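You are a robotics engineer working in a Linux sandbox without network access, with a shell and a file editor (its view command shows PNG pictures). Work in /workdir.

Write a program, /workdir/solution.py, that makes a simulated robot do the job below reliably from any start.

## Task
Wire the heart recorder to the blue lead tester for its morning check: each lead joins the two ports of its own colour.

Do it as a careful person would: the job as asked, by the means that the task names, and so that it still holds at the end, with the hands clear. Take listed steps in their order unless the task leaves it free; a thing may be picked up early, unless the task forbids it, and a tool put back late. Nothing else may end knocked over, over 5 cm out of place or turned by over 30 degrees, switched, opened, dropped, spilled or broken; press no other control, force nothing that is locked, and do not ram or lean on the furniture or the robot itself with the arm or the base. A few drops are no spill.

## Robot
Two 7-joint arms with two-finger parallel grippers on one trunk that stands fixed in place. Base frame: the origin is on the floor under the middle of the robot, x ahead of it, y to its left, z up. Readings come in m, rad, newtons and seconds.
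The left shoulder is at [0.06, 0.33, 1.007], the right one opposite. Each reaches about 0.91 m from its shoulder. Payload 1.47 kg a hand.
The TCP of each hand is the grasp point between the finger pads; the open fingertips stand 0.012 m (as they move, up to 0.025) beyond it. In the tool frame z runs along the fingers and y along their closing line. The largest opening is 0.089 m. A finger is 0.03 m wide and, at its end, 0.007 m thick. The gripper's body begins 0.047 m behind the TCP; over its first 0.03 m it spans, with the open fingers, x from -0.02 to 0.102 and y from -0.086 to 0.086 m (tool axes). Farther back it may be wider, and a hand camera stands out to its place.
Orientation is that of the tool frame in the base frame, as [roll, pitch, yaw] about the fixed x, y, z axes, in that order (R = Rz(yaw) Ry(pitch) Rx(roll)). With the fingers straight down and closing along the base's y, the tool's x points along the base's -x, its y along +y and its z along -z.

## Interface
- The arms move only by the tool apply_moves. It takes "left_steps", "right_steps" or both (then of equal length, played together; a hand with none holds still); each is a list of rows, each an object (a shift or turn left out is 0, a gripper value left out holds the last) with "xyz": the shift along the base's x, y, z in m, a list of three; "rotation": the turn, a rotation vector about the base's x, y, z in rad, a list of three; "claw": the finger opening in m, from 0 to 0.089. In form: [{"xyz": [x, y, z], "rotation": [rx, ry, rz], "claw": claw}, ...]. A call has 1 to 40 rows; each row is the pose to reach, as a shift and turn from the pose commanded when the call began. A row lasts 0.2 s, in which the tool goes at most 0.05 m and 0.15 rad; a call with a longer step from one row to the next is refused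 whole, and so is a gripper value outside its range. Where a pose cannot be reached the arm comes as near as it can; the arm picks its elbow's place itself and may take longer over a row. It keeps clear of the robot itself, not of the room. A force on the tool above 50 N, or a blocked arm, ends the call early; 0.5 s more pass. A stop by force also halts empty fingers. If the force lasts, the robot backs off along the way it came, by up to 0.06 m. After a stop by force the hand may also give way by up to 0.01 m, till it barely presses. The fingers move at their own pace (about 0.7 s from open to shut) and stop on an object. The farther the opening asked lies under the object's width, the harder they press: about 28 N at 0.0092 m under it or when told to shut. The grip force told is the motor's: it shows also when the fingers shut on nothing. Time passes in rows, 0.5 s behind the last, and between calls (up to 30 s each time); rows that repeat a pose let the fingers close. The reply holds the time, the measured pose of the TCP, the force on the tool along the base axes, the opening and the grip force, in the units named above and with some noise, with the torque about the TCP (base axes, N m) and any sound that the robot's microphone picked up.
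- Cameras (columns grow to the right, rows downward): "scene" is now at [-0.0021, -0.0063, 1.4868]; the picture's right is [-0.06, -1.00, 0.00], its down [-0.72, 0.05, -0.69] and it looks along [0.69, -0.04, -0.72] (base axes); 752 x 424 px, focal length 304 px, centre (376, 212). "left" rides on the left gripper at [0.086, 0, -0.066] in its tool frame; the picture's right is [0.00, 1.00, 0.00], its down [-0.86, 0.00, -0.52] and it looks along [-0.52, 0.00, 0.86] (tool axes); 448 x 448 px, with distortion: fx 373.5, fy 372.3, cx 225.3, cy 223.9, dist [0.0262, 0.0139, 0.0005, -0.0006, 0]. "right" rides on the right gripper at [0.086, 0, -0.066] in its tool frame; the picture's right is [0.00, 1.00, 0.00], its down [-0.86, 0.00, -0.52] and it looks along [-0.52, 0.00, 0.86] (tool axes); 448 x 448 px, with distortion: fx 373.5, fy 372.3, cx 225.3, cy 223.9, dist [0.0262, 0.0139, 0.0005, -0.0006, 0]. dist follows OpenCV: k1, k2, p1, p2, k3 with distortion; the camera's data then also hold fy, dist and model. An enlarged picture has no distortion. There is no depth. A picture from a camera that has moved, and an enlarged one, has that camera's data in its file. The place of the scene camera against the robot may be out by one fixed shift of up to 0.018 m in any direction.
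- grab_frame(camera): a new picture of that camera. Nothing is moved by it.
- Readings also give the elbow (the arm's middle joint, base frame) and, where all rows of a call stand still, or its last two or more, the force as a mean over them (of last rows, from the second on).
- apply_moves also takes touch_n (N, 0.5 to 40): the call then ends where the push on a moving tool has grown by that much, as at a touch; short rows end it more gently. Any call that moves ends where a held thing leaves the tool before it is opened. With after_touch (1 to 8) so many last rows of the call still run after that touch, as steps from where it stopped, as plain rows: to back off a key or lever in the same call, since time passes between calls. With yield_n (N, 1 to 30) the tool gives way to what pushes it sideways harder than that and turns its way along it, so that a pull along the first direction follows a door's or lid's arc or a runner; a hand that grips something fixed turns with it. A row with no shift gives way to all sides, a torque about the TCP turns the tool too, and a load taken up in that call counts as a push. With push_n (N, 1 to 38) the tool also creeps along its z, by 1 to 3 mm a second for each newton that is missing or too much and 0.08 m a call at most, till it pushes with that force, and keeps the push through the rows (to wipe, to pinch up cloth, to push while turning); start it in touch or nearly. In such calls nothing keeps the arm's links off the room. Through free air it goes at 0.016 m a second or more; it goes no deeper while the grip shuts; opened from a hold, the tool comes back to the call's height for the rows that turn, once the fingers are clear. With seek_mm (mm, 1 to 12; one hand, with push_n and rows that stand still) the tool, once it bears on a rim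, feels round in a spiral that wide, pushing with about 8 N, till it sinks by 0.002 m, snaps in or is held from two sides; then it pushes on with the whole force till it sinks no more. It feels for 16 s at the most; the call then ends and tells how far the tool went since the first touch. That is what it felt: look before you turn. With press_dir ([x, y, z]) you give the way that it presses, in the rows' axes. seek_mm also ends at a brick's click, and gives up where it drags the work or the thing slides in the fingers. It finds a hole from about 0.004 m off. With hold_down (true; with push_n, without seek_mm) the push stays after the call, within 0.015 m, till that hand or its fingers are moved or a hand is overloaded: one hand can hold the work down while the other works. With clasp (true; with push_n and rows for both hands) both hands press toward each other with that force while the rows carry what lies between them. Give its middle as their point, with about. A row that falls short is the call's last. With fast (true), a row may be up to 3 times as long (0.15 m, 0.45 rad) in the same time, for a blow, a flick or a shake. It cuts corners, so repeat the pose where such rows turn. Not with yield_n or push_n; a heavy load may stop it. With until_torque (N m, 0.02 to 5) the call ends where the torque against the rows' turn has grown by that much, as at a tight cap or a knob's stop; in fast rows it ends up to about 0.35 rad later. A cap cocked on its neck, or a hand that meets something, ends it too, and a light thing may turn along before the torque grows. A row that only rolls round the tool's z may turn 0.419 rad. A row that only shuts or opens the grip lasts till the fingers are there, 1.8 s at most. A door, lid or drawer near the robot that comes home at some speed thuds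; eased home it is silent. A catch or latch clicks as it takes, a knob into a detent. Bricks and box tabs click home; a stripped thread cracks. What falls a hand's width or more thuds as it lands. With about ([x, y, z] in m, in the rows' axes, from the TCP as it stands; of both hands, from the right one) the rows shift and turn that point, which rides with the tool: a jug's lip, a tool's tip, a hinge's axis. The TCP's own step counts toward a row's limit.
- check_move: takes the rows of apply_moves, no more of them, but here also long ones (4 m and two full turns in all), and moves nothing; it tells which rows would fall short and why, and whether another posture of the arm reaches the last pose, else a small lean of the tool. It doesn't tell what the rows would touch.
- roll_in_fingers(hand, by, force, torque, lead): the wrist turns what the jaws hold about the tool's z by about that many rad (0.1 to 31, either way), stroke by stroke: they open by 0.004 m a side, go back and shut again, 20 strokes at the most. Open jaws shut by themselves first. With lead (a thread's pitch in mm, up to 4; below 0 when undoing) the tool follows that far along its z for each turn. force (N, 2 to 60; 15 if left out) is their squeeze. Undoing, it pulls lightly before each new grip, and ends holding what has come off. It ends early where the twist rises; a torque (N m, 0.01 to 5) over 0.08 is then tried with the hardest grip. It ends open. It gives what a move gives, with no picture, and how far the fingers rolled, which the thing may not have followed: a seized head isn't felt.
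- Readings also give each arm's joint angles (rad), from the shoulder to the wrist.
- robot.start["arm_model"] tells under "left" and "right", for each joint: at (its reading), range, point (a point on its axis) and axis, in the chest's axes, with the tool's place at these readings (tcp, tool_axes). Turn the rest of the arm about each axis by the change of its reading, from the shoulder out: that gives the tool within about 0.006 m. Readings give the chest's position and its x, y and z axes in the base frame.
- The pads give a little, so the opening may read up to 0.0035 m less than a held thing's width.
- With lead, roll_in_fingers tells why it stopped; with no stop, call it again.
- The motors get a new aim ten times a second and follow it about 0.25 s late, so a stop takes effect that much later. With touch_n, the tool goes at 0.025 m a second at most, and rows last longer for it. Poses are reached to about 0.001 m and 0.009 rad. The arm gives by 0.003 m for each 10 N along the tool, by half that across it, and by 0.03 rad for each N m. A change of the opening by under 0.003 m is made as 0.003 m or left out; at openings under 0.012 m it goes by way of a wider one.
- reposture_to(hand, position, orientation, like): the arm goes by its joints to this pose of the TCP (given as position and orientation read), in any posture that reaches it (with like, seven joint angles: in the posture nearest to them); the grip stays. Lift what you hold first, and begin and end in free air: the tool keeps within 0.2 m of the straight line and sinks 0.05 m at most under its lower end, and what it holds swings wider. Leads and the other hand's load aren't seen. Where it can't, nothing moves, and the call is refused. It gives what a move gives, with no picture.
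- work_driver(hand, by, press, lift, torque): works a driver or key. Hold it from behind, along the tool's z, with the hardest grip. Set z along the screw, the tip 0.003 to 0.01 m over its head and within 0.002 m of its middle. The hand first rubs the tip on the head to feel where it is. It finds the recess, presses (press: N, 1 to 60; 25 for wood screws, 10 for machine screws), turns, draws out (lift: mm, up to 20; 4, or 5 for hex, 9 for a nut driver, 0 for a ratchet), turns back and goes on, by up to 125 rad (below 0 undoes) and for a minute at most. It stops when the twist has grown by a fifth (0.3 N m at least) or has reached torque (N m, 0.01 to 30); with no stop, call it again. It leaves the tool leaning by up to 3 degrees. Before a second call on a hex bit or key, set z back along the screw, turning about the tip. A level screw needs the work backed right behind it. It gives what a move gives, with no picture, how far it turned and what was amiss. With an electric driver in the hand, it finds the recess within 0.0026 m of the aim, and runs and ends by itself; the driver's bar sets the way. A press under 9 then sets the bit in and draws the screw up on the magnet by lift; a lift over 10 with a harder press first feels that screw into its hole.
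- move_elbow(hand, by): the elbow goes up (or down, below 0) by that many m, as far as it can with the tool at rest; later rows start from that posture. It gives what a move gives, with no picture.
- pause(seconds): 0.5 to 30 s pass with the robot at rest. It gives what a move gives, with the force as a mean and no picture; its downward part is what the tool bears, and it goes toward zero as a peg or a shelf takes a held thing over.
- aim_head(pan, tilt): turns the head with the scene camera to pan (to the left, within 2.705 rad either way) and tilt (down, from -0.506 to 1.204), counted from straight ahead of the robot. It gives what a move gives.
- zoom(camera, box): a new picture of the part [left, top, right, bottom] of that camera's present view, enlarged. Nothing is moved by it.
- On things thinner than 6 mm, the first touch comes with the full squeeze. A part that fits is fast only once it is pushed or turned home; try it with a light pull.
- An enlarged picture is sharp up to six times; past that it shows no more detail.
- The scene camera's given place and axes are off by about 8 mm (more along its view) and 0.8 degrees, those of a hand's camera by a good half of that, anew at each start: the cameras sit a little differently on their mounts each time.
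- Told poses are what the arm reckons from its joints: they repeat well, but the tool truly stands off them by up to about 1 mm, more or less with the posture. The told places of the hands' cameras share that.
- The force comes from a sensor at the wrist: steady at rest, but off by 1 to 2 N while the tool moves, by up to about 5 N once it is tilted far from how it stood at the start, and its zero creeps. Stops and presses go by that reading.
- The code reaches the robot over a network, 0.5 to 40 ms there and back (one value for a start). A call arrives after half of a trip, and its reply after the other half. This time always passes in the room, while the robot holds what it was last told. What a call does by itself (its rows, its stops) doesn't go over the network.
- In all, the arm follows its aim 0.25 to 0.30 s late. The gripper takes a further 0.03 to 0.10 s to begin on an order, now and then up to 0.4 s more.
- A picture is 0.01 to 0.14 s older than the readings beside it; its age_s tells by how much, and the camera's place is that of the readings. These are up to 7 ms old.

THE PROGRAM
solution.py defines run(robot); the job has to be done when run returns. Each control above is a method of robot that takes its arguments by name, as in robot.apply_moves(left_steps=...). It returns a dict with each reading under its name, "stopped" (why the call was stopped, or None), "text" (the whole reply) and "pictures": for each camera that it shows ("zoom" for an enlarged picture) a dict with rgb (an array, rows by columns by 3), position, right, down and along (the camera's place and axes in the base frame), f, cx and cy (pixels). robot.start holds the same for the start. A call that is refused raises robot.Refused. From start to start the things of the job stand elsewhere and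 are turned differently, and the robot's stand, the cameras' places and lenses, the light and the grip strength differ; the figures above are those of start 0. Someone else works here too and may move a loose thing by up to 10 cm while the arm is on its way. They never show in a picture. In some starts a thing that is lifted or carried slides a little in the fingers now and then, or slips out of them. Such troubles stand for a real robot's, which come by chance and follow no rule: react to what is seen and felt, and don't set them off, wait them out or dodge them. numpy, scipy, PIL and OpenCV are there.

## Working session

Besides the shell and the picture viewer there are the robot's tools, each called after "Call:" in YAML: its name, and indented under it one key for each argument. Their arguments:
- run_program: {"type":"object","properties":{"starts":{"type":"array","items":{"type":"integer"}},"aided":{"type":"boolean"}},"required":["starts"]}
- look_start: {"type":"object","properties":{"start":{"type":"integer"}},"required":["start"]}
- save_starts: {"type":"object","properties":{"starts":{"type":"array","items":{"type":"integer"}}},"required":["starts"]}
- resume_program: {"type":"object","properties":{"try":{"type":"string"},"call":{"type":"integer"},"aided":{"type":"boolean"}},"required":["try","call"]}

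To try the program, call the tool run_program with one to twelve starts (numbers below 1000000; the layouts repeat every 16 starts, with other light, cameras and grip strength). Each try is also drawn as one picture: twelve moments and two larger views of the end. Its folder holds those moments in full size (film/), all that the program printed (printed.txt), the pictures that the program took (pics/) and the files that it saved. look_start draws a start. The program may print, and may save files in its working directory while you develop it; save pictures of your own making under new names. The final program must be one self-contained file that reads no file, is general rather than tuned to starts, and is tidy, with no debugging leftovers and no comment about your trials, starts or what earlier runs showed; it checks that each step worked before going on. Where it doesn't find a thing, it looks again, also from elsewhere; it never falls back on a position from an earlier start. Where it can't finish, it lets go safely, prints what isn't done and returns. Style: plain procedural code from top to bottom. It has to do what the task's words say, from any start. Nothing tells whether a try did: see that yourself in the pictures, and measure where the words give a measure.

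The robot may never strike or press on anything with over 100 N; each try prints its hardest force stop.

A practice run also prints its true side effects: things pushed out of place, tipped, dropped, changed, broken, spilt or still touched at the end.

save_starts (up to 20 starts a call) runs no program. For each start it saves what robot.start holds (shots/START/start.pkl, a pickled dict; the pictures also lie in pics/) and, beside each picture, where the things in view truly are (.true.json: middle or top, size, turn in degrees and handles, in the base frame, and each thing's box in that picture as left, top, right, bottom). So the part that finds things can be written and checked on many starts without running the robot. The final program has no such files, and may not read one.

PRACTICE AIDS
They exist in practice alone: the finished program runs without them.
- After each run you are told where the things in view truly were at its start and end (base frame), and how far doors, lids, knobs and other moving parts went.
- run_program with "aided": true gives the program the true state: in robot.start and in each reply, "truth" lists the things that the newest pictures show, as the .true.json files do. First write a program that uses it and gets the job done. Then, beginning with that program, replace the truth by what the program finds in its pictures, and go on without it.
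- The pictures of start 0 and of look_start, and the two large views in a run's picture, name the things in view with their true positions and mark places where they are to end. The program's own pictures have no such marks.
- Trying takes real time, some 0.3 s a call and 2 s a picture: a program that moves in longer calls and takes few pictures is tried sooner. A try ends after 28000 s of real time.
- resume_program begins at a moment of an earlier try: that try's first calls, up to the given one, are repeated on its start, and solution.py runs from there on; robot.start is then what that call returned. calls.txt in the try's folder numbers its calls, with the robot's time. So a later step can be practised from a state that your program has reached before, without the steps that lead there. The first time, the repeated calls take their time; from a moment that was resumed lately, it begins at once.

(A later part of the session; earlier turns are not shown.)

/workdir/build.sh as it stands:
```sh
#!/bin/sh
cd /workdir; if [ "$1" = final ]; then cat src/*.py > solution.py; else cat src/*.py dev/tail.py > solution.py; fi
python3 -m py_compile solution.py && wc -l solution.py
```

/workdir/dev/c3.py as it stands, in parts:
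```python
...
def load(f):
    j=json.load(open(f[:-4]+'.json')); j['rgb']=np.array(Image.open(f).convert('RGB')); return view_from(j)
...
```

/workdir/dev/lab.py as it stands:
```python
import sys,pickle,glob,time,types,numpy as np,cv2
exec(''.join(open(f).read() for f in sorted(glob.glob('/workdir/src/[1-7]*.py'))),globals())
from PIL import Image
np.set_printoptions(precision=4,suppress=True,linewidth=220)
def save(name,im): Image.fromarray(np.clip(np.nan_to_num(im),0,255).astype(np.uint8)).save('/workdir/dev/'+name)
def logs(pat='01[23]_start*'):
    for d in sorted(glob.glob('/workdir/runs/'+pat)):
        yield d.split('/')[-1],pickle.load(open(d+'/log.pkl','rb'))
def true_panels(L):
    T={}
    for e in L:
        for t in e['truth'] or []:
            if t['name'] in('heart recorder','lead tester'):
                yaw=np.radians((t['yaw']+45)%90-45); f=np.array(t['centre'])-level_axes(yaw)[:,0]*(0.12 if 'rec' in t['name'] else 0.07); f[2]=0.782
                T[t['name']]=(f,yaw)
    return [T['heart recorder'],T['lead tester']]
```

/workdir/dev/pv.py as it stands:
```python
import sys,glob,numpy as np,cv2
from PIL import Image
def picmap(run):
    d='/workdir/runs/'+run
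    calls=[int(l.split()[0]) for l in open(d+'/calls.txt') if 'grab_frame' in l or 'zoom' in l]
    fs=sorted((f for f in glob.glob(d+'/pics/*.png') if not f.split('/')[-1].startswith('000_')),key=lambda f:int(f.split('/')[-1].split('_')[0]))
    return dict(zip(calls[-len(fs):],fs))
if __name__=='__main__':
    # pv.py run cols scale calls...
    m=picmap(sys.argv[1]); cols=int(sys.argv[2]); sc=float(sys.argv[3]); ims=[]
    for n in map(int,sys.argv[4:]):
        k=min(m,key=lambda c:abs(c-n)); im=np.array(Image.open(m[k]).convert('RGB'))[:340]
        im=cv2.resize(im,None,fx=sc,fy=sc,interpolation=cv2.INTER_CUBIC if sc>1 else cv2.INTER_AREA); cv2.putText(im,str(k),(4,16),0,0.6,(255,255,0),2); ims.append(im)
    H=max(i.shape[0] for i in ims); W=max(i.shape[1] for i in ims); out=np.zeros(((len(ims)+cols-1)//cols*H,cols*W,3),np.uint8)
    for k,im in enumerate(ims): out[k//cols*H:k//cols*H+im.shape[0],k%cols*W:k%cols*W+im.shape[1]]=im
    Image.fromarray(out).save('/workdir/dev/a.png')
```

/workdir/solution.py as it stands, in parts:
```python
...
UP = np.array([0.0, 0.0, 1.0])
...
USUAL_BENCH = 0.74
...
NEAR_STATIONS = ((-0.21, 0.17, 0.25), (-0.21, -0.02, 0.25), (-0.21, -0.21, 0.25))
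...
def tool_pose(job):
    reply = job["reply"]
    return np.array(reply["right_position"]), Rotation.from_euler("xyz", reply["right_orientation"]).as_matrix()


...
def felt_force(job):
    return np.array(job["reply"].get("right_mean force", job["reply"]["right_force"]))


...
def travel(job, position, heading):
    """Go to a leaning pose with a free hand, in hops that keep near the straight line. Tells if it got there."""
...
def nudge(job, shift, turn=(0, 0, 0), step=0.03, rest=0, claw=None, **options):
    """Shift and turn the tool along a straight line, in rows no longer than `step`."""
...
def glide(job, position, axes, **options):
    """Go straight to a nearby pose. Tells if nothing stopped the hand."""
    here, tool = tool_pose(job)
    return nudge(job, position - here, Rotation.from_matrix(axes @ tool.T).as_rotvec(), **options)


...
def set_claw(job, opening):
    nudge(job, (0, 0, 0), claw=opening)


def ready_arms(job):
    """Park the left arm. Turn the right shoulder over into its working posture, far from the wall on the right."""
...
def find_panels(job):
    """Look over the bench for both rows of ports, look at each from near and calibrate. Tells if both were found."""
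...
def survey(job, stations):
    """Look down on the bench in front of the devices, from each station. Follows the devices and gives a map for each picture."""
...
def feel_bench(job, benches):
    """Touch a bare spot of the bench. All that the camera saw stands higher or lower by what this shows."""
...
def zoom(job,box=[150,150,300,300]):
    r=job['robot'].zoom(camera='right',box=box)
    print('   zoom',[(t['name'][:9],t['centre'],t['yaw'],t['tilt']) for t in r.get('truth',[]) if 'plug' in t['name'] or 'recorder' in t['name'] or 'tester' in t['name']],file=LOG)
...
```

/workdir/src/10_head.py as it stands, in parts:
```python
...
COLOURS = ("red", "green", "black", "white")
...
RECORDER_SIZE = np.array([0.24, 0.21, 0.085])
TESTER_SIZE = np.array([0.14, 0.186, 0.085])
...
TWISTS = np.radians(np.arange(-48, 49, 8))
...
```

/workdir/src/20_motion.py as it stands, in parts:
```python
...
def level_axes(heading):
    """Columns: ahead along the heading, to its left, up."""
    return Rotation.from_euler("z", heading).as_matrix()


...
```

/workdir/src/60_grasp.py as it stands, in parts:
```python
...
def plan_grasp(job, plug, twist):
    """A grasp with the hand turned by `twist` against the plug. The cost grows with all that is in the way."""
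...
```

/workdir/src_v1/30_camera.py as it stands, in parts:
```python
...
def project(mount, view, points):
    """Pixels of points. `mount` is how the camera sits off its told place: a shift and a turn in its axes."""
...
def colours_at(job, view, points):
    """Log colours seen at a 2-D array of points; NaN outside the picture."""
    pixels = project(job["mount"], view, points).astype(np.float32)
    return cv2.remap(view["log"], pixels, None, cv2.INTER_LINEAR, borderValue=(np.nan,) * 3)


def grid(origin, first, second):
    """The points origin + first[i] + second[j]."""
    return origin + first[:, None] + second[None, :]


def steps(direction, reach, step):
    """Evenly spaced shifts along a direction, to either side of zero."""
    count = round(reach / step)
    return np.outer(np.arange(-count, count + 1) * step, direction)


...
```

```bash
cd /workdir; cut -c1-420 runs/027_start5/x.txt; ls runs/027_start5/pics | tail; python3 - <<'E'
import glob,numpy as np
from PIL import Image
fs=sorted(f for f in glob.glob('/workdir/runs/027_start5/pics/*zoom*.png'))
print(fs)
ims=[Image.open(f).convert('RGB').resize((500,500)) for f in fs]
out=Image.new('RGB',(1500,1000))
for k,im in enumerate(ims[:6]): out.paste(im,(k%3*500,k//3*500))
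out.save('/workdir/dev/a.png')
E
```

```text
start    pin   7.3  0.7 -8.0 rot -0.4  0.9  0.2 F -13.1 -1.3  1.3 M -39 -176 -51 
   zoom [('green plu', [0.687, 0.003, 0.782], -80.0, 90), ('green plu', [0.539, -0.289, 0.746], 180.0, 90), ('white plu', [0.692, 0.087, 0.782], -89.0, 90), ('white plu', [0.679, -0.184, 0.781], -121.0, 92), ('red plug', [0.685, -0.039, 0.782], -90.0, 90), ('red plug', [0.626, -0.276, 0.746], -48.0, 90), ('black plu', [0.69, 0.045, 0.782], 84.0, 90), ('black plu', [0.686, -0.143, 0.782], -99.0, 90), ('lead test', [0.
         pin   7.3  0.7 -7.9 rot -0.2  0.4  0.2 F  -1.5  1.3  0.2 M -19  52 -50 
gap19.9  pin   8.4 -1.0 -6.3 rot -0.2 -0.2  0.2 F  -0.6  0.2 -0.3 M  -2 -146 -36 
         pin   8.2 -0.8 -6.6 rot -0.2 -0.2  0.1 F   0.0 -0.7  0.4 M  26 -96  -4 
   zoom [('green plu', [0.687, 0.003, 0.782], -80.0, 90), ('green plu', [0.539, -0.289, 0.746], 180.0, 90), ('white plu', [0.692, 0.087, 0.782], -89.0, 90), ('white plu', [0.679, -0.184, 0.781], -121.0, 92), ('red plug', [0.685, -0.039, 0.782], -90.0, 90), ('red plug', [0.626, -0.276, 0.746], -48.0, 90), ('black plu', [0.69, 0.045, 0.782], 84.0, 90), ('black plu', [0.686, -0.143, 0.782], -98.0, 90), ('lead test', [0.
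gap12.3  pin   8.0  0.8 -6.6 rot -0.2 -0.2  0.3 F  -0.3  1.3 -0.1 M  14  33  27 
         pin   8.0  0.9 -6.6 rot -0.1 -0.1  0.5 F  -0.6  3.0 -0.2 M  -4  14   4 
         pin   8.0  0.8 -6.6 rot -0.2  0.1  0.2 F  -4.7  1.3  0.1 M -18 -47 -13 
         pin   7.9  0.8 -6.6 rot -0.3  0.4  0.2 F  -8.4  1.1  0.5 M -16 -82 -11 
         pin   8.0  0.8 -6.6 rot -0.4  0.6  0.1 F -12.6  0.1  0.8 M  10 -93 -13 
   zoom [('green plu', [0.687, 0.003, 0.782], -80.0, 90), ('green plu', [0.539, -0.289, 0.746], 180.0, 90), ('white plu', [0.692, 0.087, 0.782], -89.0, 90), ('white plu', [0.679, -0.184, 0.782], -106.0, 91), ('red plug', [0.685, -0.039, 0.782], -90.0, 90), ('red plug', [0.626, -0.276, 0.746], -48.0, 90), ('black plu', [0.69, 0.045, 0.782], 84.0, 90), ('black plu', [0.686, -0.143, 0.782], -98.0, 90), ('lead test', [0.
twist    pin   7.9  1.1 -6.5 rot -0.1  0.9  2.1 F -12.4  0.5  0.3 M -39 -134 -138 
twist    pin   7.7  0.9 -6.7 rot -0.2  0.9  0.2 F -13.1 -0.6  1.0 M   8 -112  -8 
twist    pin   7.8  0.4 -6.8 rot -0.5  0.9 -1.9 F -12.8 -0.2  0.3 M  17 -109 118 
twist    pin   7.9  0.7 -6.5 rot -0.1  0.9  0.1 F -12.5  0.2  0.4 M -34 -93 -57 
   zoom [('green plu', [0.687, 0.003, 0.782], -80.0, 90), ('green plu', [0.539, -0.289, 0.746], 180.0, 90), ('white plu', [0.692, 0.087, 0.782], -89.0, 90), ('white plu', [0.679, -0.184, 0.782], -103.0, 90), ('red plug', [0.685, -0.039, 0.782], -90.0, 90), ('red plug', [0.626, -0.276, 0.746], -48.0, 90), ('black plu', [0.69, 0.045, 0.782], 84.0, 90), ('black plu', [0.686, -0.143, 0.782], -98.0, 90), ('lead test', [0.
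twist    pin   7.7  0.8 -6.7 rot -0.2  2.7 -0.1 F -11.9  0.6 -0.1 M -24 -130 -32 
twist    pin   8.1  0.7 -6.7 rot -0.4  0.8 -0.1 F -11.4 -0.0  0.2 M -10 -72  -8 
twist    pin   8.2  0.7 -6.5 rot -0.5 -1.2  0.0 F -10.9  0.0  0.4 M -10  65  11 
twist    pin   8.0  0.8 -6.6 rot -0.4  0.8 -0.1 F -12.4  0.4 -0.2 M -37 -123 -41 
   zoom [('green plu', [0.687, 0.003, 0.782], -80.0, 90), ('green plu', [0.539, -0.289, 0.746], 180.0, 90), ('white plu', [0.692, 0.087, 0.782], -89.0, 90), ('white plu', [0.679, -0.184, 0.782], -103.0, 90), ('red plug', [0.685, -0.039, 0.782], -90.0, 90), ('red plug', [0.626, -0.276, 0.746], -48.0, 90), ('black plu', [0.69, 0.045, 0.782], 84.0, 90), ('black plu', [0.686, -0.143, 0.782], -98.0, 90), ('lead test', [0.
         pin   8.0  0.8 -6.6 rot -0.4  0.8 -0.1 F -15.0  0.0  1.1 M -17 -152 -27 
         pin   8.0  0.8 -6.7 rot -0.5  1.0 -0.0 F -16.6  0.0  0.8 M -13 -147 -27 
         pin   8.0  0.8 -6.6 rot -0.6  1.2 -0.2 F -18.4 -0.7  0.6 M -13 -124  -7 
         pin   8.1  0.9 -6.7 rot -0.5  1.3 -0.1 F -19.5 -0.1  0.7 M -25 -165 -29 
   zoom [('green plu', [0.687, 0.003, 0.782], -80.0, 90), ('green plu', [0.539, -0.289, 0.746], 180.0, 90), ('white plu', [0.692, 0.087, 0.782], -89.0, 90), ('white plu', [0.679, -0.184, 0.782], -97.0, 90), ('red plug', [0.685, -0.039, 0.782], -90.0, 90), ('red plug', [0.626, -0.276, 0.746], -48.0, 90), ('black plu', [0.69, 0.045, 0.782], 84.0, 90), ('black plu', [0.686, -0.143, 0.782], -98.0, 90), ('lead test', [0.7
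754_zoom.json
754_zoom.png
760_zoom.json
760_zoom.png
765_zoom.json
765_zoom.png
770_zoom.json
770_zoom.png
775_zoom.json
775_zoom.png
['/workdir/runs/027_start5/pics/750_zoom.png', '/workdir/runs/027_start5/pics/754_zoom.png', '/workdir/runs/027_start5/pics/760_zoom.png', '/workdir/runs/027_start5/pics/765_zoom.png', '/workdir/runs/027_start5/pics/770_zoom.png', '/workdir/runs/027_start5/pics/775_zoom.png']
```

View /workdir/dev/a.png

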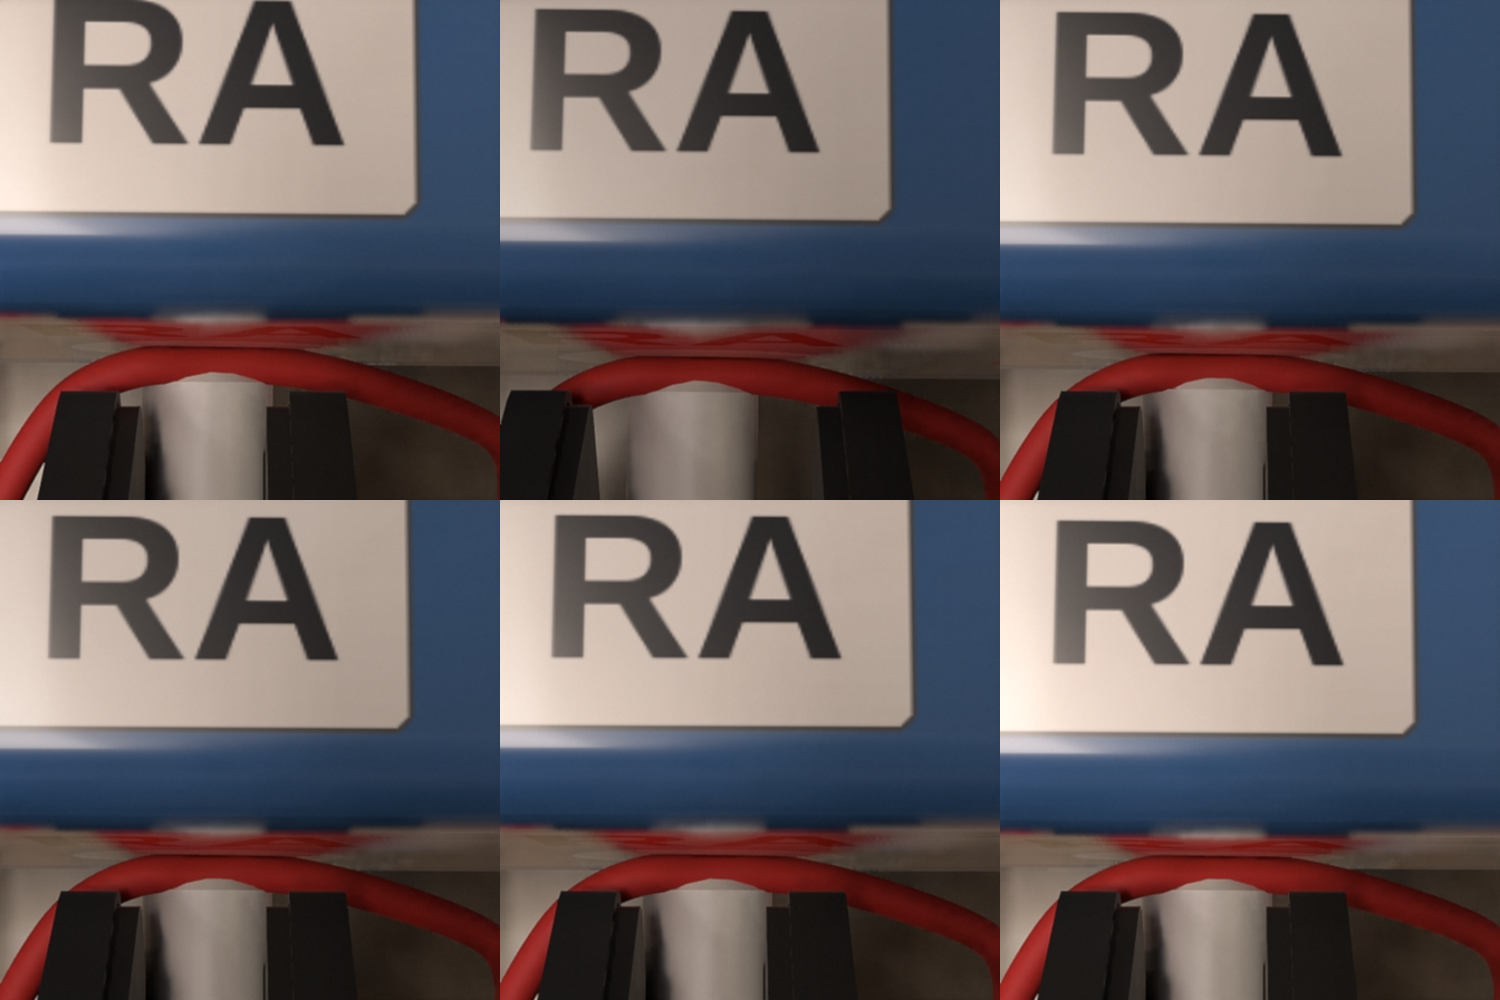

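```bash
cd /workdir; python3 dev/pv.py 026_start5 4 0.9 488 526 530 536 570 580 632 636 642 658 661 730
```

```text
(no output)
```

View /workdir/dev/a.png

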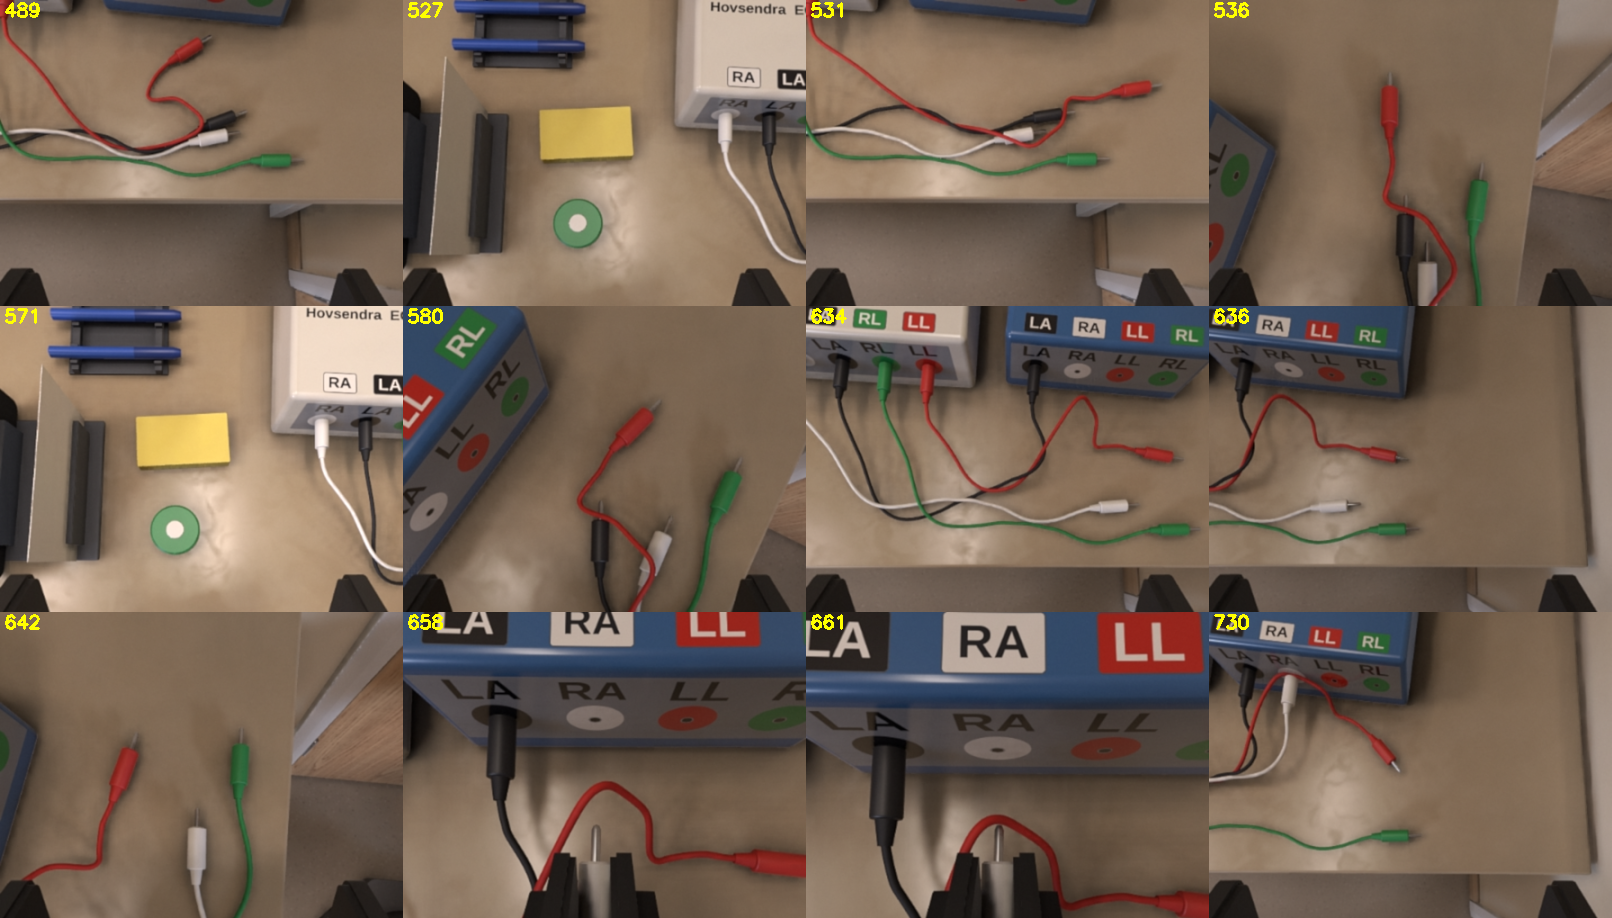

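```bash
cd /workdir; cat > dev/lay.py <<'E'
import json,glob,numpy as np,cv2
from PIL import Image
S=600; tiles=[]
C={'red':(220,30,30),'green':(20,160,40),'black':(0,0,0),'white':(255,255,255)}
for n in range(16):
    th={}
    for f in glob.glob('/workdir/shots/%d/pics/*.true.json'%n):
        for t in json.load(open(f))['things']: th[(t['name'],tuple(t['centre']))]=t
    dev={t['name']:t for t in th.values() if t['name'] in('lead tester','heart recorder')}
    y0=(dev['lead tester']['centre'][1]+dev['heart recorder']['centre'][1])/2
    im=np.full((250,480,3),170,np.uint8)
    P=lambda p:(int(240-(p[1]-y0)*S),int(240-(p[0]-0.50)*S))
    for t in th.values():
        c=np.array(t['centre'][:2])
        if t['name'] in dev:
            h=np.radians(t['yaw']+90); a=np.array([np.cos(h),np.sin(h)]); l=np.array([-a[1],a[0]]); d,w=(0.24,0.21) if 'rec' in t['name'] else (0.14,0.186)
            cv2.fillPoly(im,[np.array([P(c+i*d/2*a+j*w/2*l) for i,j in((-1,-1),(-1,1),(1,1),(1,-1))])],(230,230,210) if 'rec' in t['name'] else (60,90,180))
            for k,col in enumerate(('white','black','green','red') if 'rec' in t['name'] else ('black','white','red','green')): cv2.circle(im,P(c-(d/2-0.01)*a+(1.5-k)*0.042*l),5,C[col],-1)
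        elif t['name'].endswith(' lead'):
            cs=[np.array(k[:2]) for k in t['corners']]; e1=cs[0]; e2=max(cs,key=lambda k:np.linalg.norm(k-e1))
            cv2.polylines(im,[np.array([P(e1),P(c),P(e2)])],False,C[t['name'].split()[0]],2)
        elif 'plug' in t['name']: cv2.circle(im,P(c),5,C[t['name'].split()[0]],-1)
        elif t['centre'][2]>0.7: cv2.circle(im,P(c),10,(200,200,0),1)
    cv2.putText(im,'%d y0=%.2f'%(n,y0),(4,16),0,0.5,(0,0,120),1); cv2.rectangle(im,(0,0),(479,249),(0,0,0),1); tiles.append(im)
Image.fromarray(np.vstack([np.hstack(tiles[i:i+4]) for i in range(0,16,4)])).save('/workdir/dev/a.png')
E
python3 dev/lay.py
```

```text
Traceback (most recent call last):
  File "/workdir/dev/lay.py", line 10, in <module>
    y0=(dev['lead tester']['centre'][1]+dev['heart recorder']['centre'][1])/2
        ~~~^^^^^^^^^^^^^^^
KeyError: 'lead tester'
```

View /workdir/dev/a.png

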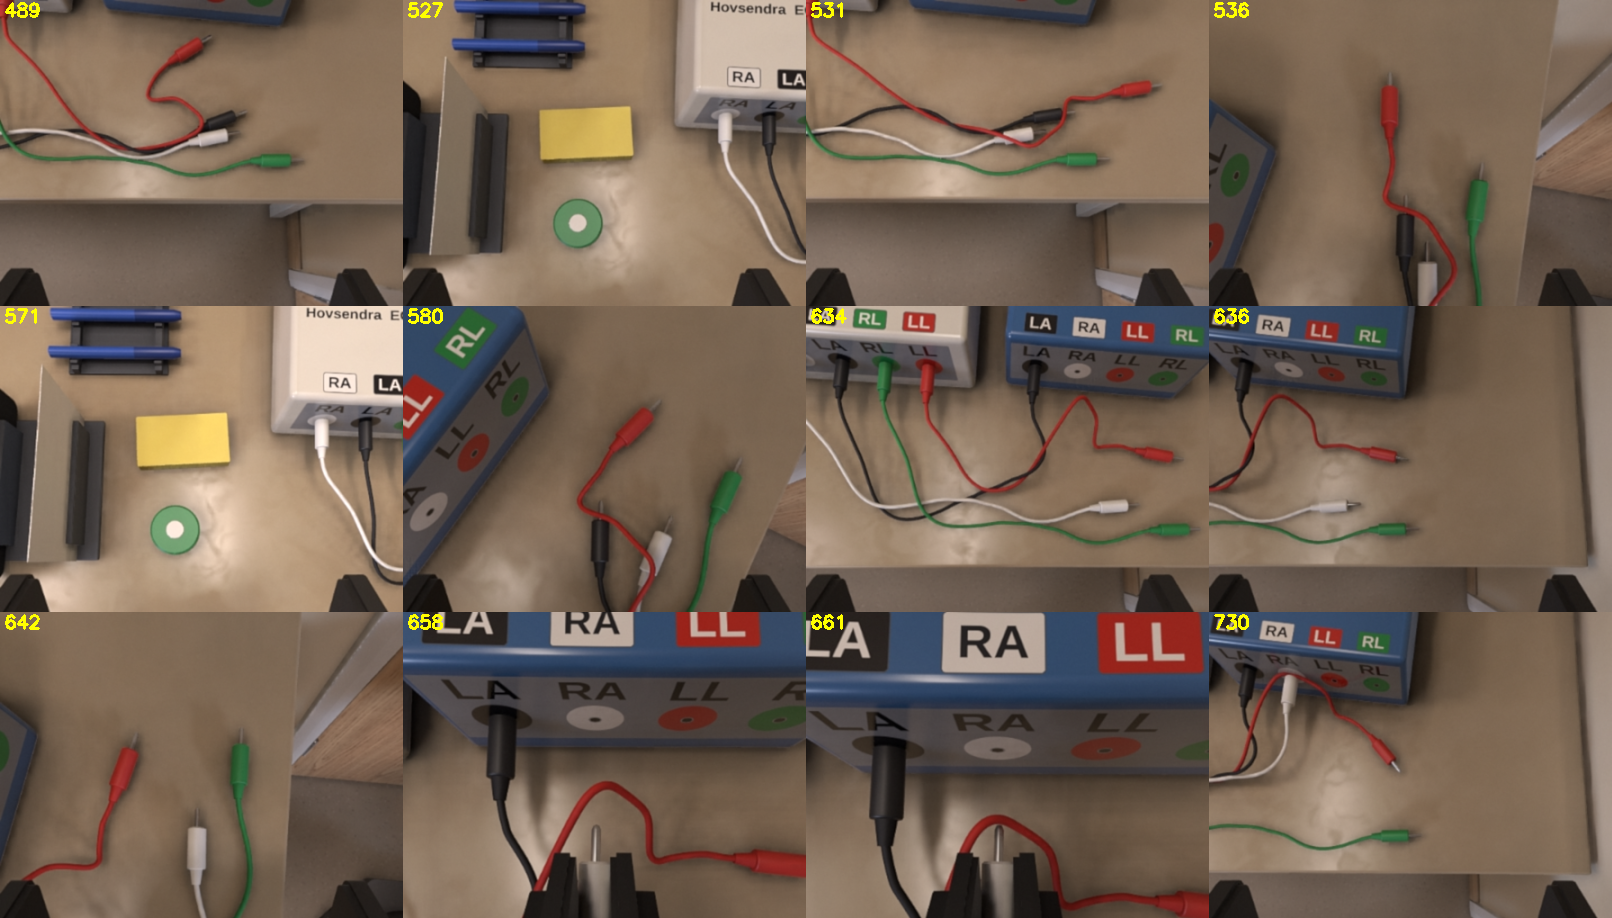

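```bash
cd /workdir; ls runs | tr '\n' ' '; echo; ls runs/021_start16* runs/02[0-3]_start16/pics 2>/dev/null | head -40
```

```text
002_start0 003_start0 004_start0 005_start0 006_start0 007_start0 008_start0 009_start0 009_start2 009_start5 009_start8 010_start3 011_start3 012_start16 012_start17 012_start18 012_start19 013_start20 013_start21 013_start22 013_start23 013_start24 013_start25 013_start26 013_start27 013_start28 013_start29 013_start30 013_start31 014_start0 015_start0 015_start1 015_start2 015_start3 016_start2 017_start2 018_start2 019_start2 020_start2 021_start2 022_start2 023_start2 024_start2 025_start2 025_start3 025_start5 025_start8 026_start2 026_start5 026_start8 026_start9 027_start5 
```

```bash
cd /workdir; ls runs/012_start16 runs/012_start16/pics; python3 - <<'E'
import glob,json,numpy as np
for f in sorted(glob.glob('/workdir/runs/012_start16/pics/*right.json'))[:14]:
    d=json.load(open(f)); print(f[-16:],np.round(d['position'],3))
E
cat dev/c3.py | head -40
```

```text
runs/012_start16:
cal.pkl
calls.txt
film
film.png
log.pkl
pics
printed.txt
solution.py

runs/012_start16/pics:
000_left.json
000_left.png
000_right.json
000_right.png
000_scene.json
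000_scene.png
004_right.json
004_right.png
007_right.json
007_right.png
011_right.json
011_right.png
014_right.json
014_right.png
017_zoom.json
017_zoom.png
019_zoom.json
019_zoom.png
021_zoom.json
021_zoom.png
032_right.json
032_right.png
034_zoom.json
034_zoom.png
037_zoom.json
037_zoom.png
039_zoom.json
039_zoom.png
s/000_right.json [ 0.32  -0.219  1.1  ]
s/004_right.json [ 0.504 -0.25   1.086]
s/007_right.json [ 0.503 -0.12   1.086]
s/011_right.json [0.503 0.02  1.086]
s/014_right.json [0.558 0.023 0.988]
s/032_right.json [ 0.552 -0.181  0.988]
from lab import *
import json,re
from pv import picmap
def load(f):
    j=json.load(open(f[:-4]+'.json')); j['rgb']=np.array(Image.open(f).convert('RGB')); return view_from(j)
def plug_score(job,views,panel,colour):
    ahead,left,_=level_axes(panel['heading']).T
    outline=[(side*PLUG_RADIUS*left-back*ahead,side*left) for side in(-1,1) for back in(0.012,0.017,0.022,0.027)]
    centres=grid(port_place(panel,colour),steps(ahead,0.002,0.002),steps(left,0.004,0.001))
    return max(outline_scores(job,view,centres,outline,0.002)[...,COLOURS.index(colour)].max() for view in views)
def find_edge(job,views):
    middle=np.mean([p['middle'] for p in job['panels']],axis=0)*[1,1,0]+[-0.2,0,job['bench']]
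    points=grid(middle,steps([1,0,0],0.1,0.002),steps([0,1,0],0.2,0.004))
    rows=np.nanmedian(np.hstack([colours_at(job,v,points) for v in views]),axis=1)
    ch=np.nan_to_num(np.linalg.norm(rows[4:]-rows[:-4],axis=1))
    return points[2+ch.argmax(),0,0],np.sort(ch)[::-1][[0,6]]
if __name__=='__main__':
 for run,last in(('025_start2',385),('025_start3',999),('025_start5',440),('025_start8',1600),('015_start0',999),('015_start1',999)):
    d='/workdir/runs/'+run; job=pickle.load(open(d+'/job.pkl','rb')); m=picmap(run); L=open(d+'/log.txt').read().split('\n')
    st=[l for l in L if l.startswith('  state')][1]; P=re.findall(r'middle:(\[[^\]]*\]), heading:([-\d.]+)',st)
    for p,(mi,h) in zip(job['panels'],P): p['middle']=np.array(eval(mi)); p['heading']=float(h)
    cur=None;Y=[];N=[];E=[]
    for l in L:
        s=l.strip()
        if s.startswith('> survey'): cur=[];T=[]
        elif s.startswith('pic') and cur is not None: cur.append(int(s.split()[1]))
        elif s.startswith('TRUTH') and cur is not None: T+=eval(s[6:])
        elif s.startswith('< survey'):
            if len(cur)==3 and cur[0]<last:
                V=[load(m[c]) for c in cur]; E.append(find_edge(job,V))
                for p in job['panels']:
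                    for c in COLOURS:
                        isin=any(t[0]==c+' plug' and np.linalg.norm(np.array(t[1])-port_place(p,c))<0.025 for t in T)
                        (Y if isin else N).append((round(float(plug_score(job,V,p,c)),2),c[0],cur[0]))
            cur=None
    print(run,'in',sorted(Y)[:4],'out',sorted(N)[::-1][:4]); print('   edge',np.round([e[0] for e in E],3)[:9],E[0][1],[p['middle'][0] for p in job['panels']])
```

```bash
cd /workdir; cat dev/lab.py | head -30; cat > dev/lay.py <<'E'
from lab import *
from c3 import load
import glob
tiles=[]
job={'mount':np.zeros(6)}
for n in range(16,32):
    d=glob.glob('/workdir/runs/01[23]_start%d'%n)[0]
    V=[load(f) for f in sorted(glob.glob(d+'/pics/*right.png'))[1:]]
    V=[v for v in V if v['position'][2]>1.05]
    yc=np.mean([v['position'][1] for v in [load(f) for f in sorted(glob.glob(d+'/pics/*right.png'))[1:]] if v['position'][2]<1.05])
    pts=grid(np.array([0.64,yc,0.745]),steps([-1,0,0],0.15,0.0016),steps([0,-1,0],0.39,0.0016))
    cs=np.array([colours_at(job,v,pts) for v in V]); 
    w=np.array([np.linalg.norm(pts-v['position'],axis=-1)+10*np.isnan(c[...,0])+1*(project(job['mount'],v,pts)[...,1]>290) for v,c in zip(V,cs)])
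    im=np.take_along_axis(cs,w.argmin(0)[None,...,None],0)[0]
    im=np.clip(np.exp(np.nan_to_num(im))-6,0,255).astype(np.uint8).copy()
    cv2.putText(im,'%d y=%.2f'%(n-16,yc),(4,16),0,0.5,(255,255,0),2); cv2.rectangle(im,(0,0),im.shape[1::-1],(0,0,0),2); tiles.append(im)
Image.fromarray(np.vstack([np.hstack(tiles[i:i+4]) for i in range(0,16,4)])).save('/workdir/dev/a.png')
E
./build.sh; cd dev; python3 lay.py
```

```text
import sys,pickle,glob,time,types,numpy as np,cv2
exec(''.join(open(f).read() for f in sorted(glob.glob('/workdir/src/[1-7]*.py'))),globals())
from PIL import Image
np.set_printoptions(precision=4,suppress=True,linewidth=220)
def save(name,im): Image.fromarray(np.clip(np.nan_to_num(im),0,255).astype(np.uint8)).save('/workdir/dev/'+name)
def logs(pat='01[23]_start*'):
    for d in sorted(glob.glob('/workdir/runs/'+pat)):
        yield d.split('/')[-1],pickle.load(open(d+'/log.pkl','rb'))
def true_panels(L):
    T={}
    for e in L:
        for t in e['truth'] or []:
            if t['name'] in('heart recorder','lead tester'):
                yaw=np.radians((t['yaw']+45)%90-45); f=np.array(t['centre'])-level_axes(yaw)[:,0]*(0.12 if 'rec' in t['name'] else 0.07); f[2]=0.782
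                T[t['name']]=(f,yaw)
    return [T['heart recorder'],T['lead tester']]
1154 solution.py
```

View /workdir/dev/a.png

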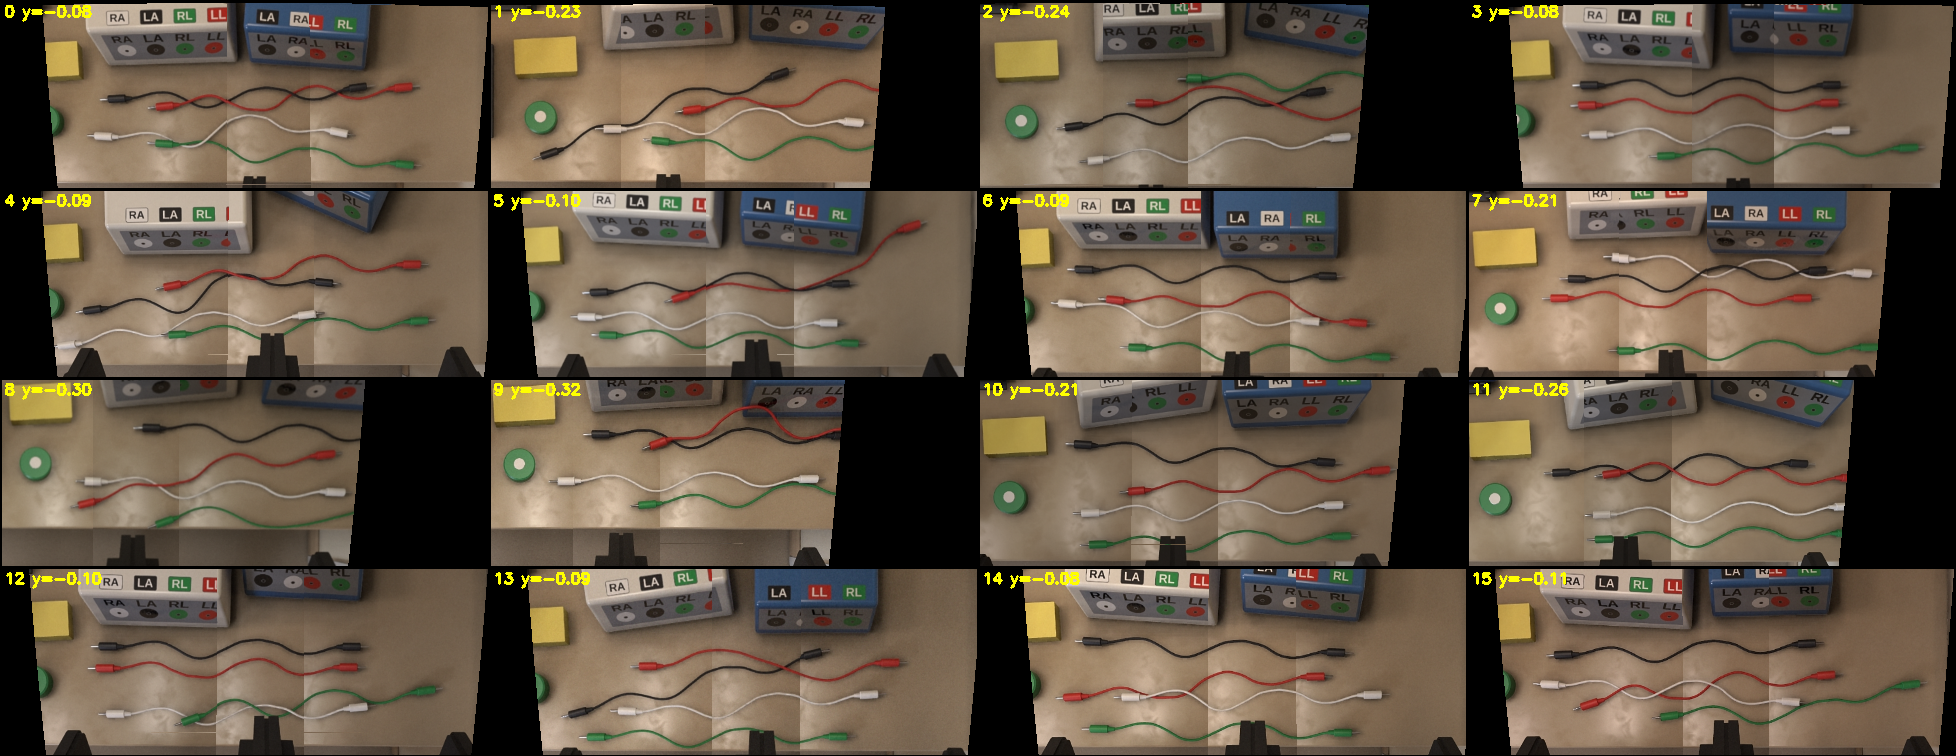

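```bash
cd /workdir/dev; cat > near.py <<'E'
from lab import *
import json
def layouts():
    for name,L in logs():
        n=int(name.split('start')[1])-16
        tp=true_panels(L)
        panels=[{'middle':f,'heading':h,'size':s,'plugged':{},'order':o,'name':nm} for (f,h),s,o,nm in zip(tp,(RECORDER_SIZE,TESTER_SIZE),(('white','black','green','red'),('black','white','red','green')),('recorder','tester'))]
        th={}
        for t in [t for f in glob.glob('/workdir/shots/%d/pics/*.true.json'%n) for t in json.load(open(f))['things']]+[t for e in L[:3] for t in e['truth'] or []]:
            th.setdefault((t['name'],tuple(np.round(t['centre'][:2],2))),t)
        plugs=[]
        for c in COLOURS:
            lead=next(t for t in th.values() if t['name']==c+' lead'); ends=[np.array(k) for k in lead['corners']]
            for t in th.values():
                if t['name']==c+' plug':
                    m=np.array(t['centre']); e=min(ends,key=lambda e:np.linalg.norm(e-m)); h=np.arctan2(*(m-e)[1::-1])
                    if all(np.linalg.norm(p['middle']-m)>0.012 or p['colour']!=c for p in plugs): plugs.append({'colour':c,'middle':m-0.002*level_axes(h)[:,0],'heading':h})
        yield n,panels,plugs
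BARE={'points':np.zeros((2,2,3)),'step':1,'clutter':np.zeros((2,2),np.float32)}
if __name__=='__main__':
  for n,panels,plugs in sorted(layouts(),key=lambda e:e[0]):
    job={'panels':panels,'bench':0.74}; out=[]
    for p in plugs:
        p['bench']=BARE; pn=panels[0 if p['heading']>0 else 1]; loc=(p['middle']-pn['middle'])@level_axes(pn['heading'])
        g=min((plan_grasp(job,p,t) for t in np.r_[TWISTS,TWISTS+np.pi]),key=lambda g:g['cost'])
        if g['cost']>2.2: out.append('%s%s d%.0f out%.0f h%.0f c%.0f'%(p['colour'],'LR'[p['heading']<0],-loc[0]*1000,(abs(loc[1])-pn['size'][1]/2)*1000,np.degrees(abs(p['heading']-pn['heading'])),g['cost']))
    print(n,len(plugs),' | '.join(out))
E
python3 near.py; ls ../runs/026_start5/film
```

```text
00_0s.png
01_53s.png
02_108s.png
03_173s.png
04_276s.png
05_428s.png
06_666s.png
07_821s.png
08_1020s.png
09_1255s.png
10_1548s.png
11_1895s.pngTraceback (most recent call last):
  File "/workdir/dev/near.py", line 26, in <module>
    if g['cost']>2.2: out.append('%s%s d%.0f out%.0f h%.0f c%.0f'%(p['colour'],'LR'[p['heading']<0],-loc[0]*1000,(abs(loc[1])-pn['size'][1]/2)*1000,np.degrees(abs(p['heading']-pn['heading'])),g['cost']))
                                                                               ~~~~^^^^^^^^^^^^^^^^
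TypeError: string indices must be integers, not 'numpy.bool'
```

View /workdir/runs/026_start8/film.png

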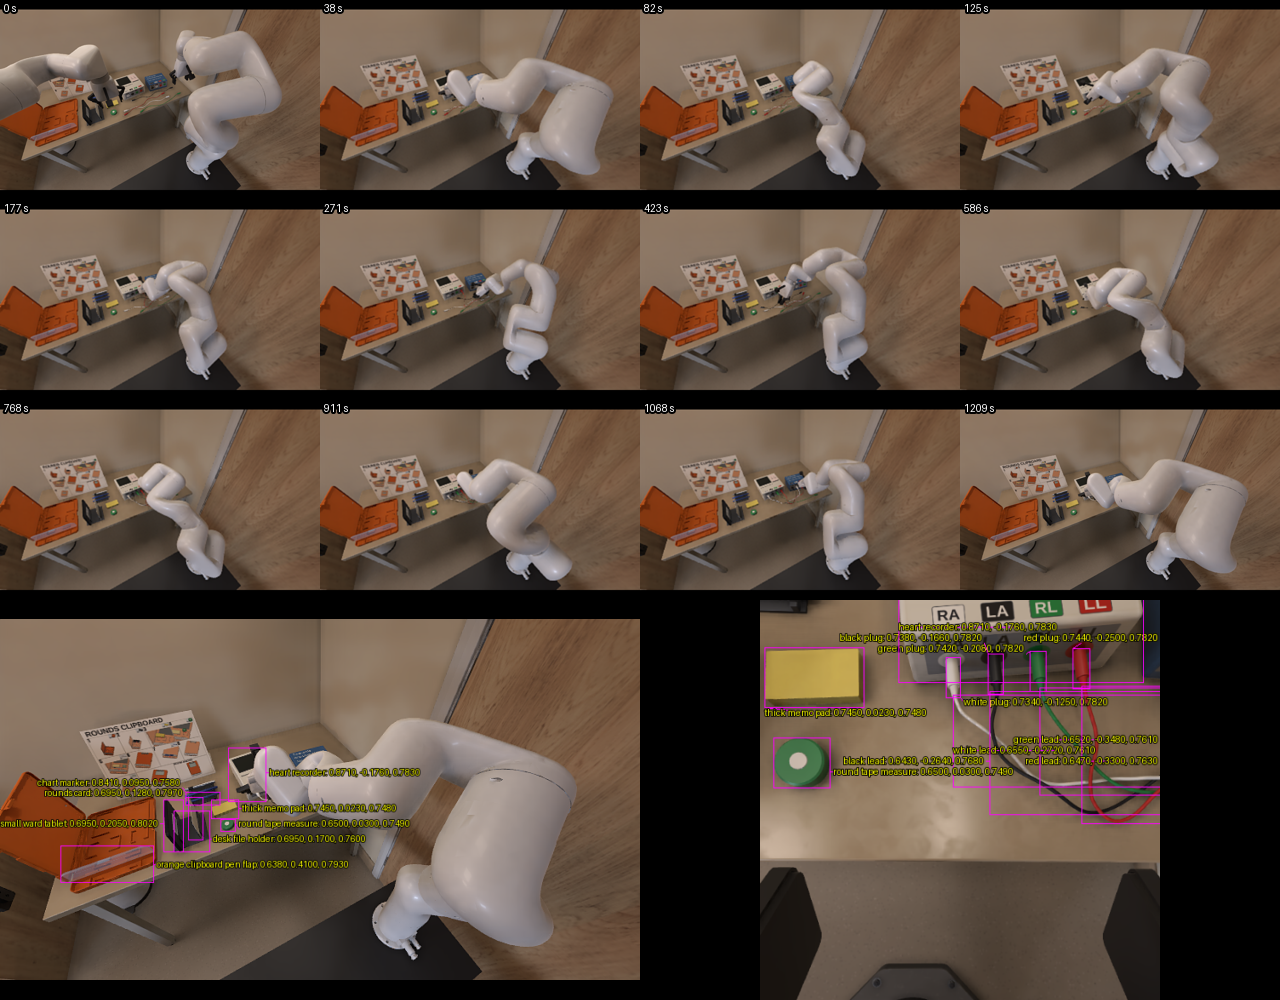

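```bash
cd /workdir/dev; sed -i "s/'LR'\[p\['heading'\]<0\]/'LR'[int(p['heading']<0)]/" near.py; python3 near.py; sed -n 1,40p ../runs/026_start8/log.txt | grep -v TRUTH | cut -c1-400; grep -n "HAND_SECTIONS\|half" *.py | head
```

```text
0 8 redR d25 out63 h81 c10 | blackL d55 out-14 h90 c7 | blackR d30 out-10 h79 c104
1 8 
2 8 greenL d34 out-52 h88 c104
3 8 blackL d37 out-16 h93 c13 | blackR d48 out-21 h88 c8
4 8 redL d52 out-80 h98 c9 | redR d18 out82 h66 c4 | blackR d102 out-35 h73 c2
5 8 redR d-56 out83 h67 c10 | blackR d48 out-21 h82 c4
6 8 blackL d34 out-10 h90 c13 | blackR d28 out-15 h90 c104
7 8 blackR d26 out-14 h87 c104 | whiteL d32 out-81 h83 c104 | whiteR d29 out56 h94 c10
8 8 blackL d39 out-69 h85 c10 | blackR d36 out28 h87 c10
9 8 redL d58 out-104 h107 c11 | redR d41 out50 h100 c10 | blackL d38 out-14 h87 c13 | blackR d31 out-27 h90 c104
10 8 blackL d26 out0 h77 c104 | blackR d60 out-38 h97 c8
11 8 
12 8 blackL d35 out-17 h91 c14
13 8 redR d48 out30 h90 c8 | blackR d35 out-91 h75 c104
14 8 blackL d37 out-12 h91 c13 | blackR d51 out-31 h87 c7
15 8 blackL d51 out-9 h95 c9 | blackR d46 out-35 h89 c9
> find_panels #3 t=9.8
  pic 5
  pic 7
  pic 9
  pic 12
  pic 14
< find_panels True
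  state [-2.7789, 0.9909, -1.3674, -0.752, 9.3602, -5.0425] 0.7524 [{score:0.7940, middle:[0.7516, -0.1875, 0.7944], heading:0.0918, name:recorder}, {score:0.8311, middle:[0.7422, -0.4246, 0.7944], heading:-0.0629, name:tester}]
> survey #14 t=25.6
  pic 17
  pic 19
  pic 22
< survey 3
> feel_bench #22 t=38.2
  = touch_down 0.7402 d=-0.0122
< feel_bench True
  state [-2.7446, 2.9024, 10.7121, -0.752, 9.3602, -5.0425] 0.7402 [{score:0.7940, middle:[0.7516, -0.1875, 0.7822], heading:0.0918, name:recorder}, {score:0.8311, middle:[0.7422, -0.4246, 0.7822], heading:-0.0629, name:tester}]
= front_edge 0.6129
> survey #28 t=56.7
  pic 31
  pic 33
  pic 35
< survey 3
= loose_plugs [{colour:green, middle:[0.5604, -0.1768, 0.7462], heading:1.9255, score:0.8193}, {colour:green, middle:[0.5979, -0.5652, 0.7462], heading:-1.5552, score:0.7584}, {colour:black, middle:[0.7091, -0.1552, 0.7462], heading:1.5468, score:0.7358}, {colour:black, middle:[0.6994, -0.542, 0.7462], heading:-1.5830, score:0.6720}, {colour:white, middle:[0.6245, -0.0614, 0.7462], heading:1.5322,
= next_plug [{colour:black, middle:[0.6994, -0.542, 0.7462], heading:-1.5830, score:0.6720}, pull]
> pull_free #35 t=66.5
  > take_plug {position:[0.692, -0.4976, 0.7689], heading:-0.9003, opening:0.0308, backwards:False, clutter:0.0000, cost:3.4043} #35 t=66.5
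    = touch_down 0.7410 d=0.0008
  < take_plug loose
exp_common.py:49:def zoom_at(cam,X,half):
exp_common.py:56:    u=min(max(u,half),448-half); v=min(max(v,half),448-half)
exp_common.py:57:    return rb.zoom(camera=cam,box=[int(u-half),int(v-half),int(u+half),int(v+half)])
```

```bash
cd /workdir; cat > dev/x12.py <<'E'
LOG=open('x.txt','w')
def tilted(heading,lean,roll):
    s,c=np.sin(lean),np.cos(lean)
    return level_axes(heading)@Rotation.from_euler('x',roll).as_matrix()@np.array([[c,0,s],[0,-1,0],[s,0,-c]])
def run(robot):
    job = {"robot": robot, "reply": robot.start, "right bound": -0.40, "mount": np.zeros(6), "bench": USUAL_BENCH,
           "aim": np.zeros(2), "missed": [], "moved": [], "snapped": False}
    ready_arms(job); find_panels(job); b=survey(job,NEAR_STATIONS); feel_bench(job,b)
    P=job['panels'][0]; A=level_axes(P['heading']); print(P,job['bench'],file=LOG)
    for twist,lean,roll,op in ((0,40,0,19),(0,40,0,40),(0,40,16,19),(0,40,22,19),(24,40,0,31),(24,40,16,31),(48,40,0,52),(0,20,16,19),(0,5,0,19),(0,5,16,19),(0,5,22,19),(90,40,0,12)):
        h=P['heading']+np.radians(90-twist); R=tilted(h,np.radians(lean),-np.radians(roll))
        tips=np.array([[x,y*(op/2000+0.007),0.025] for x in(-0.015,0.015) for y in(-1,1)])@R.T
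        pinch=(R@[-0.015,0,0.025]) if lean>10 else R@[0,0,0.025]
        pos=P['middle']+A@[-0.09,0.03,0]; pos[2]=job['bench']+0.004-tips[:,2].min()
        travel(job,pos+0.08*UP,h); set_claw(job,op/1000)
        glide(job,pos+0.03*UP,R,touch_n=4); glide(job,pos,R,step=0.005,touch_n=3,rest=1)
        ok=nudge(job,0.078*A[:,0],step=0.002,touch_n=2.5)
        p,T=tool_pose(job); F=felt_force(job); M=np.array(job['reply']['right_ft_torque'])
        print('twist',twist,'lean',lean,'roll',roll,'open',op,'free' if ok else 'touch','tcp d %.1f'%(-1000*(p-P['middle'])@A[:,0]),'corner d %.1f'%(-1000*(p+pinch-P['middle'])@A[:,0]),'z %.1f'%(1000*(p[2]-job['bench'])),'err %.1f'%np.degrees(Rotation.from_matrix(T@R.T).magnitude()),np.round(F@A,1),np.round(M@A,3),np.round(job['reply']['right_joint angles'],2),file=LOG); LOG.flush()
        if (twist,lean,roll,op)==(0,40,0,19):
            robot.zoom(camera='scene',box=[300,120,460,260])
        nudge(job,-0.04*A[:,0]); nudge(job,0.09*UP)
    LOG.close()
E
cat src/*.py dev/x12.py > solution.py
```

```text
(no output)
```

Call:
run_program:
  starts: [1]
  aided: true

```text
start 1: the simulator could not run this start; take another
```

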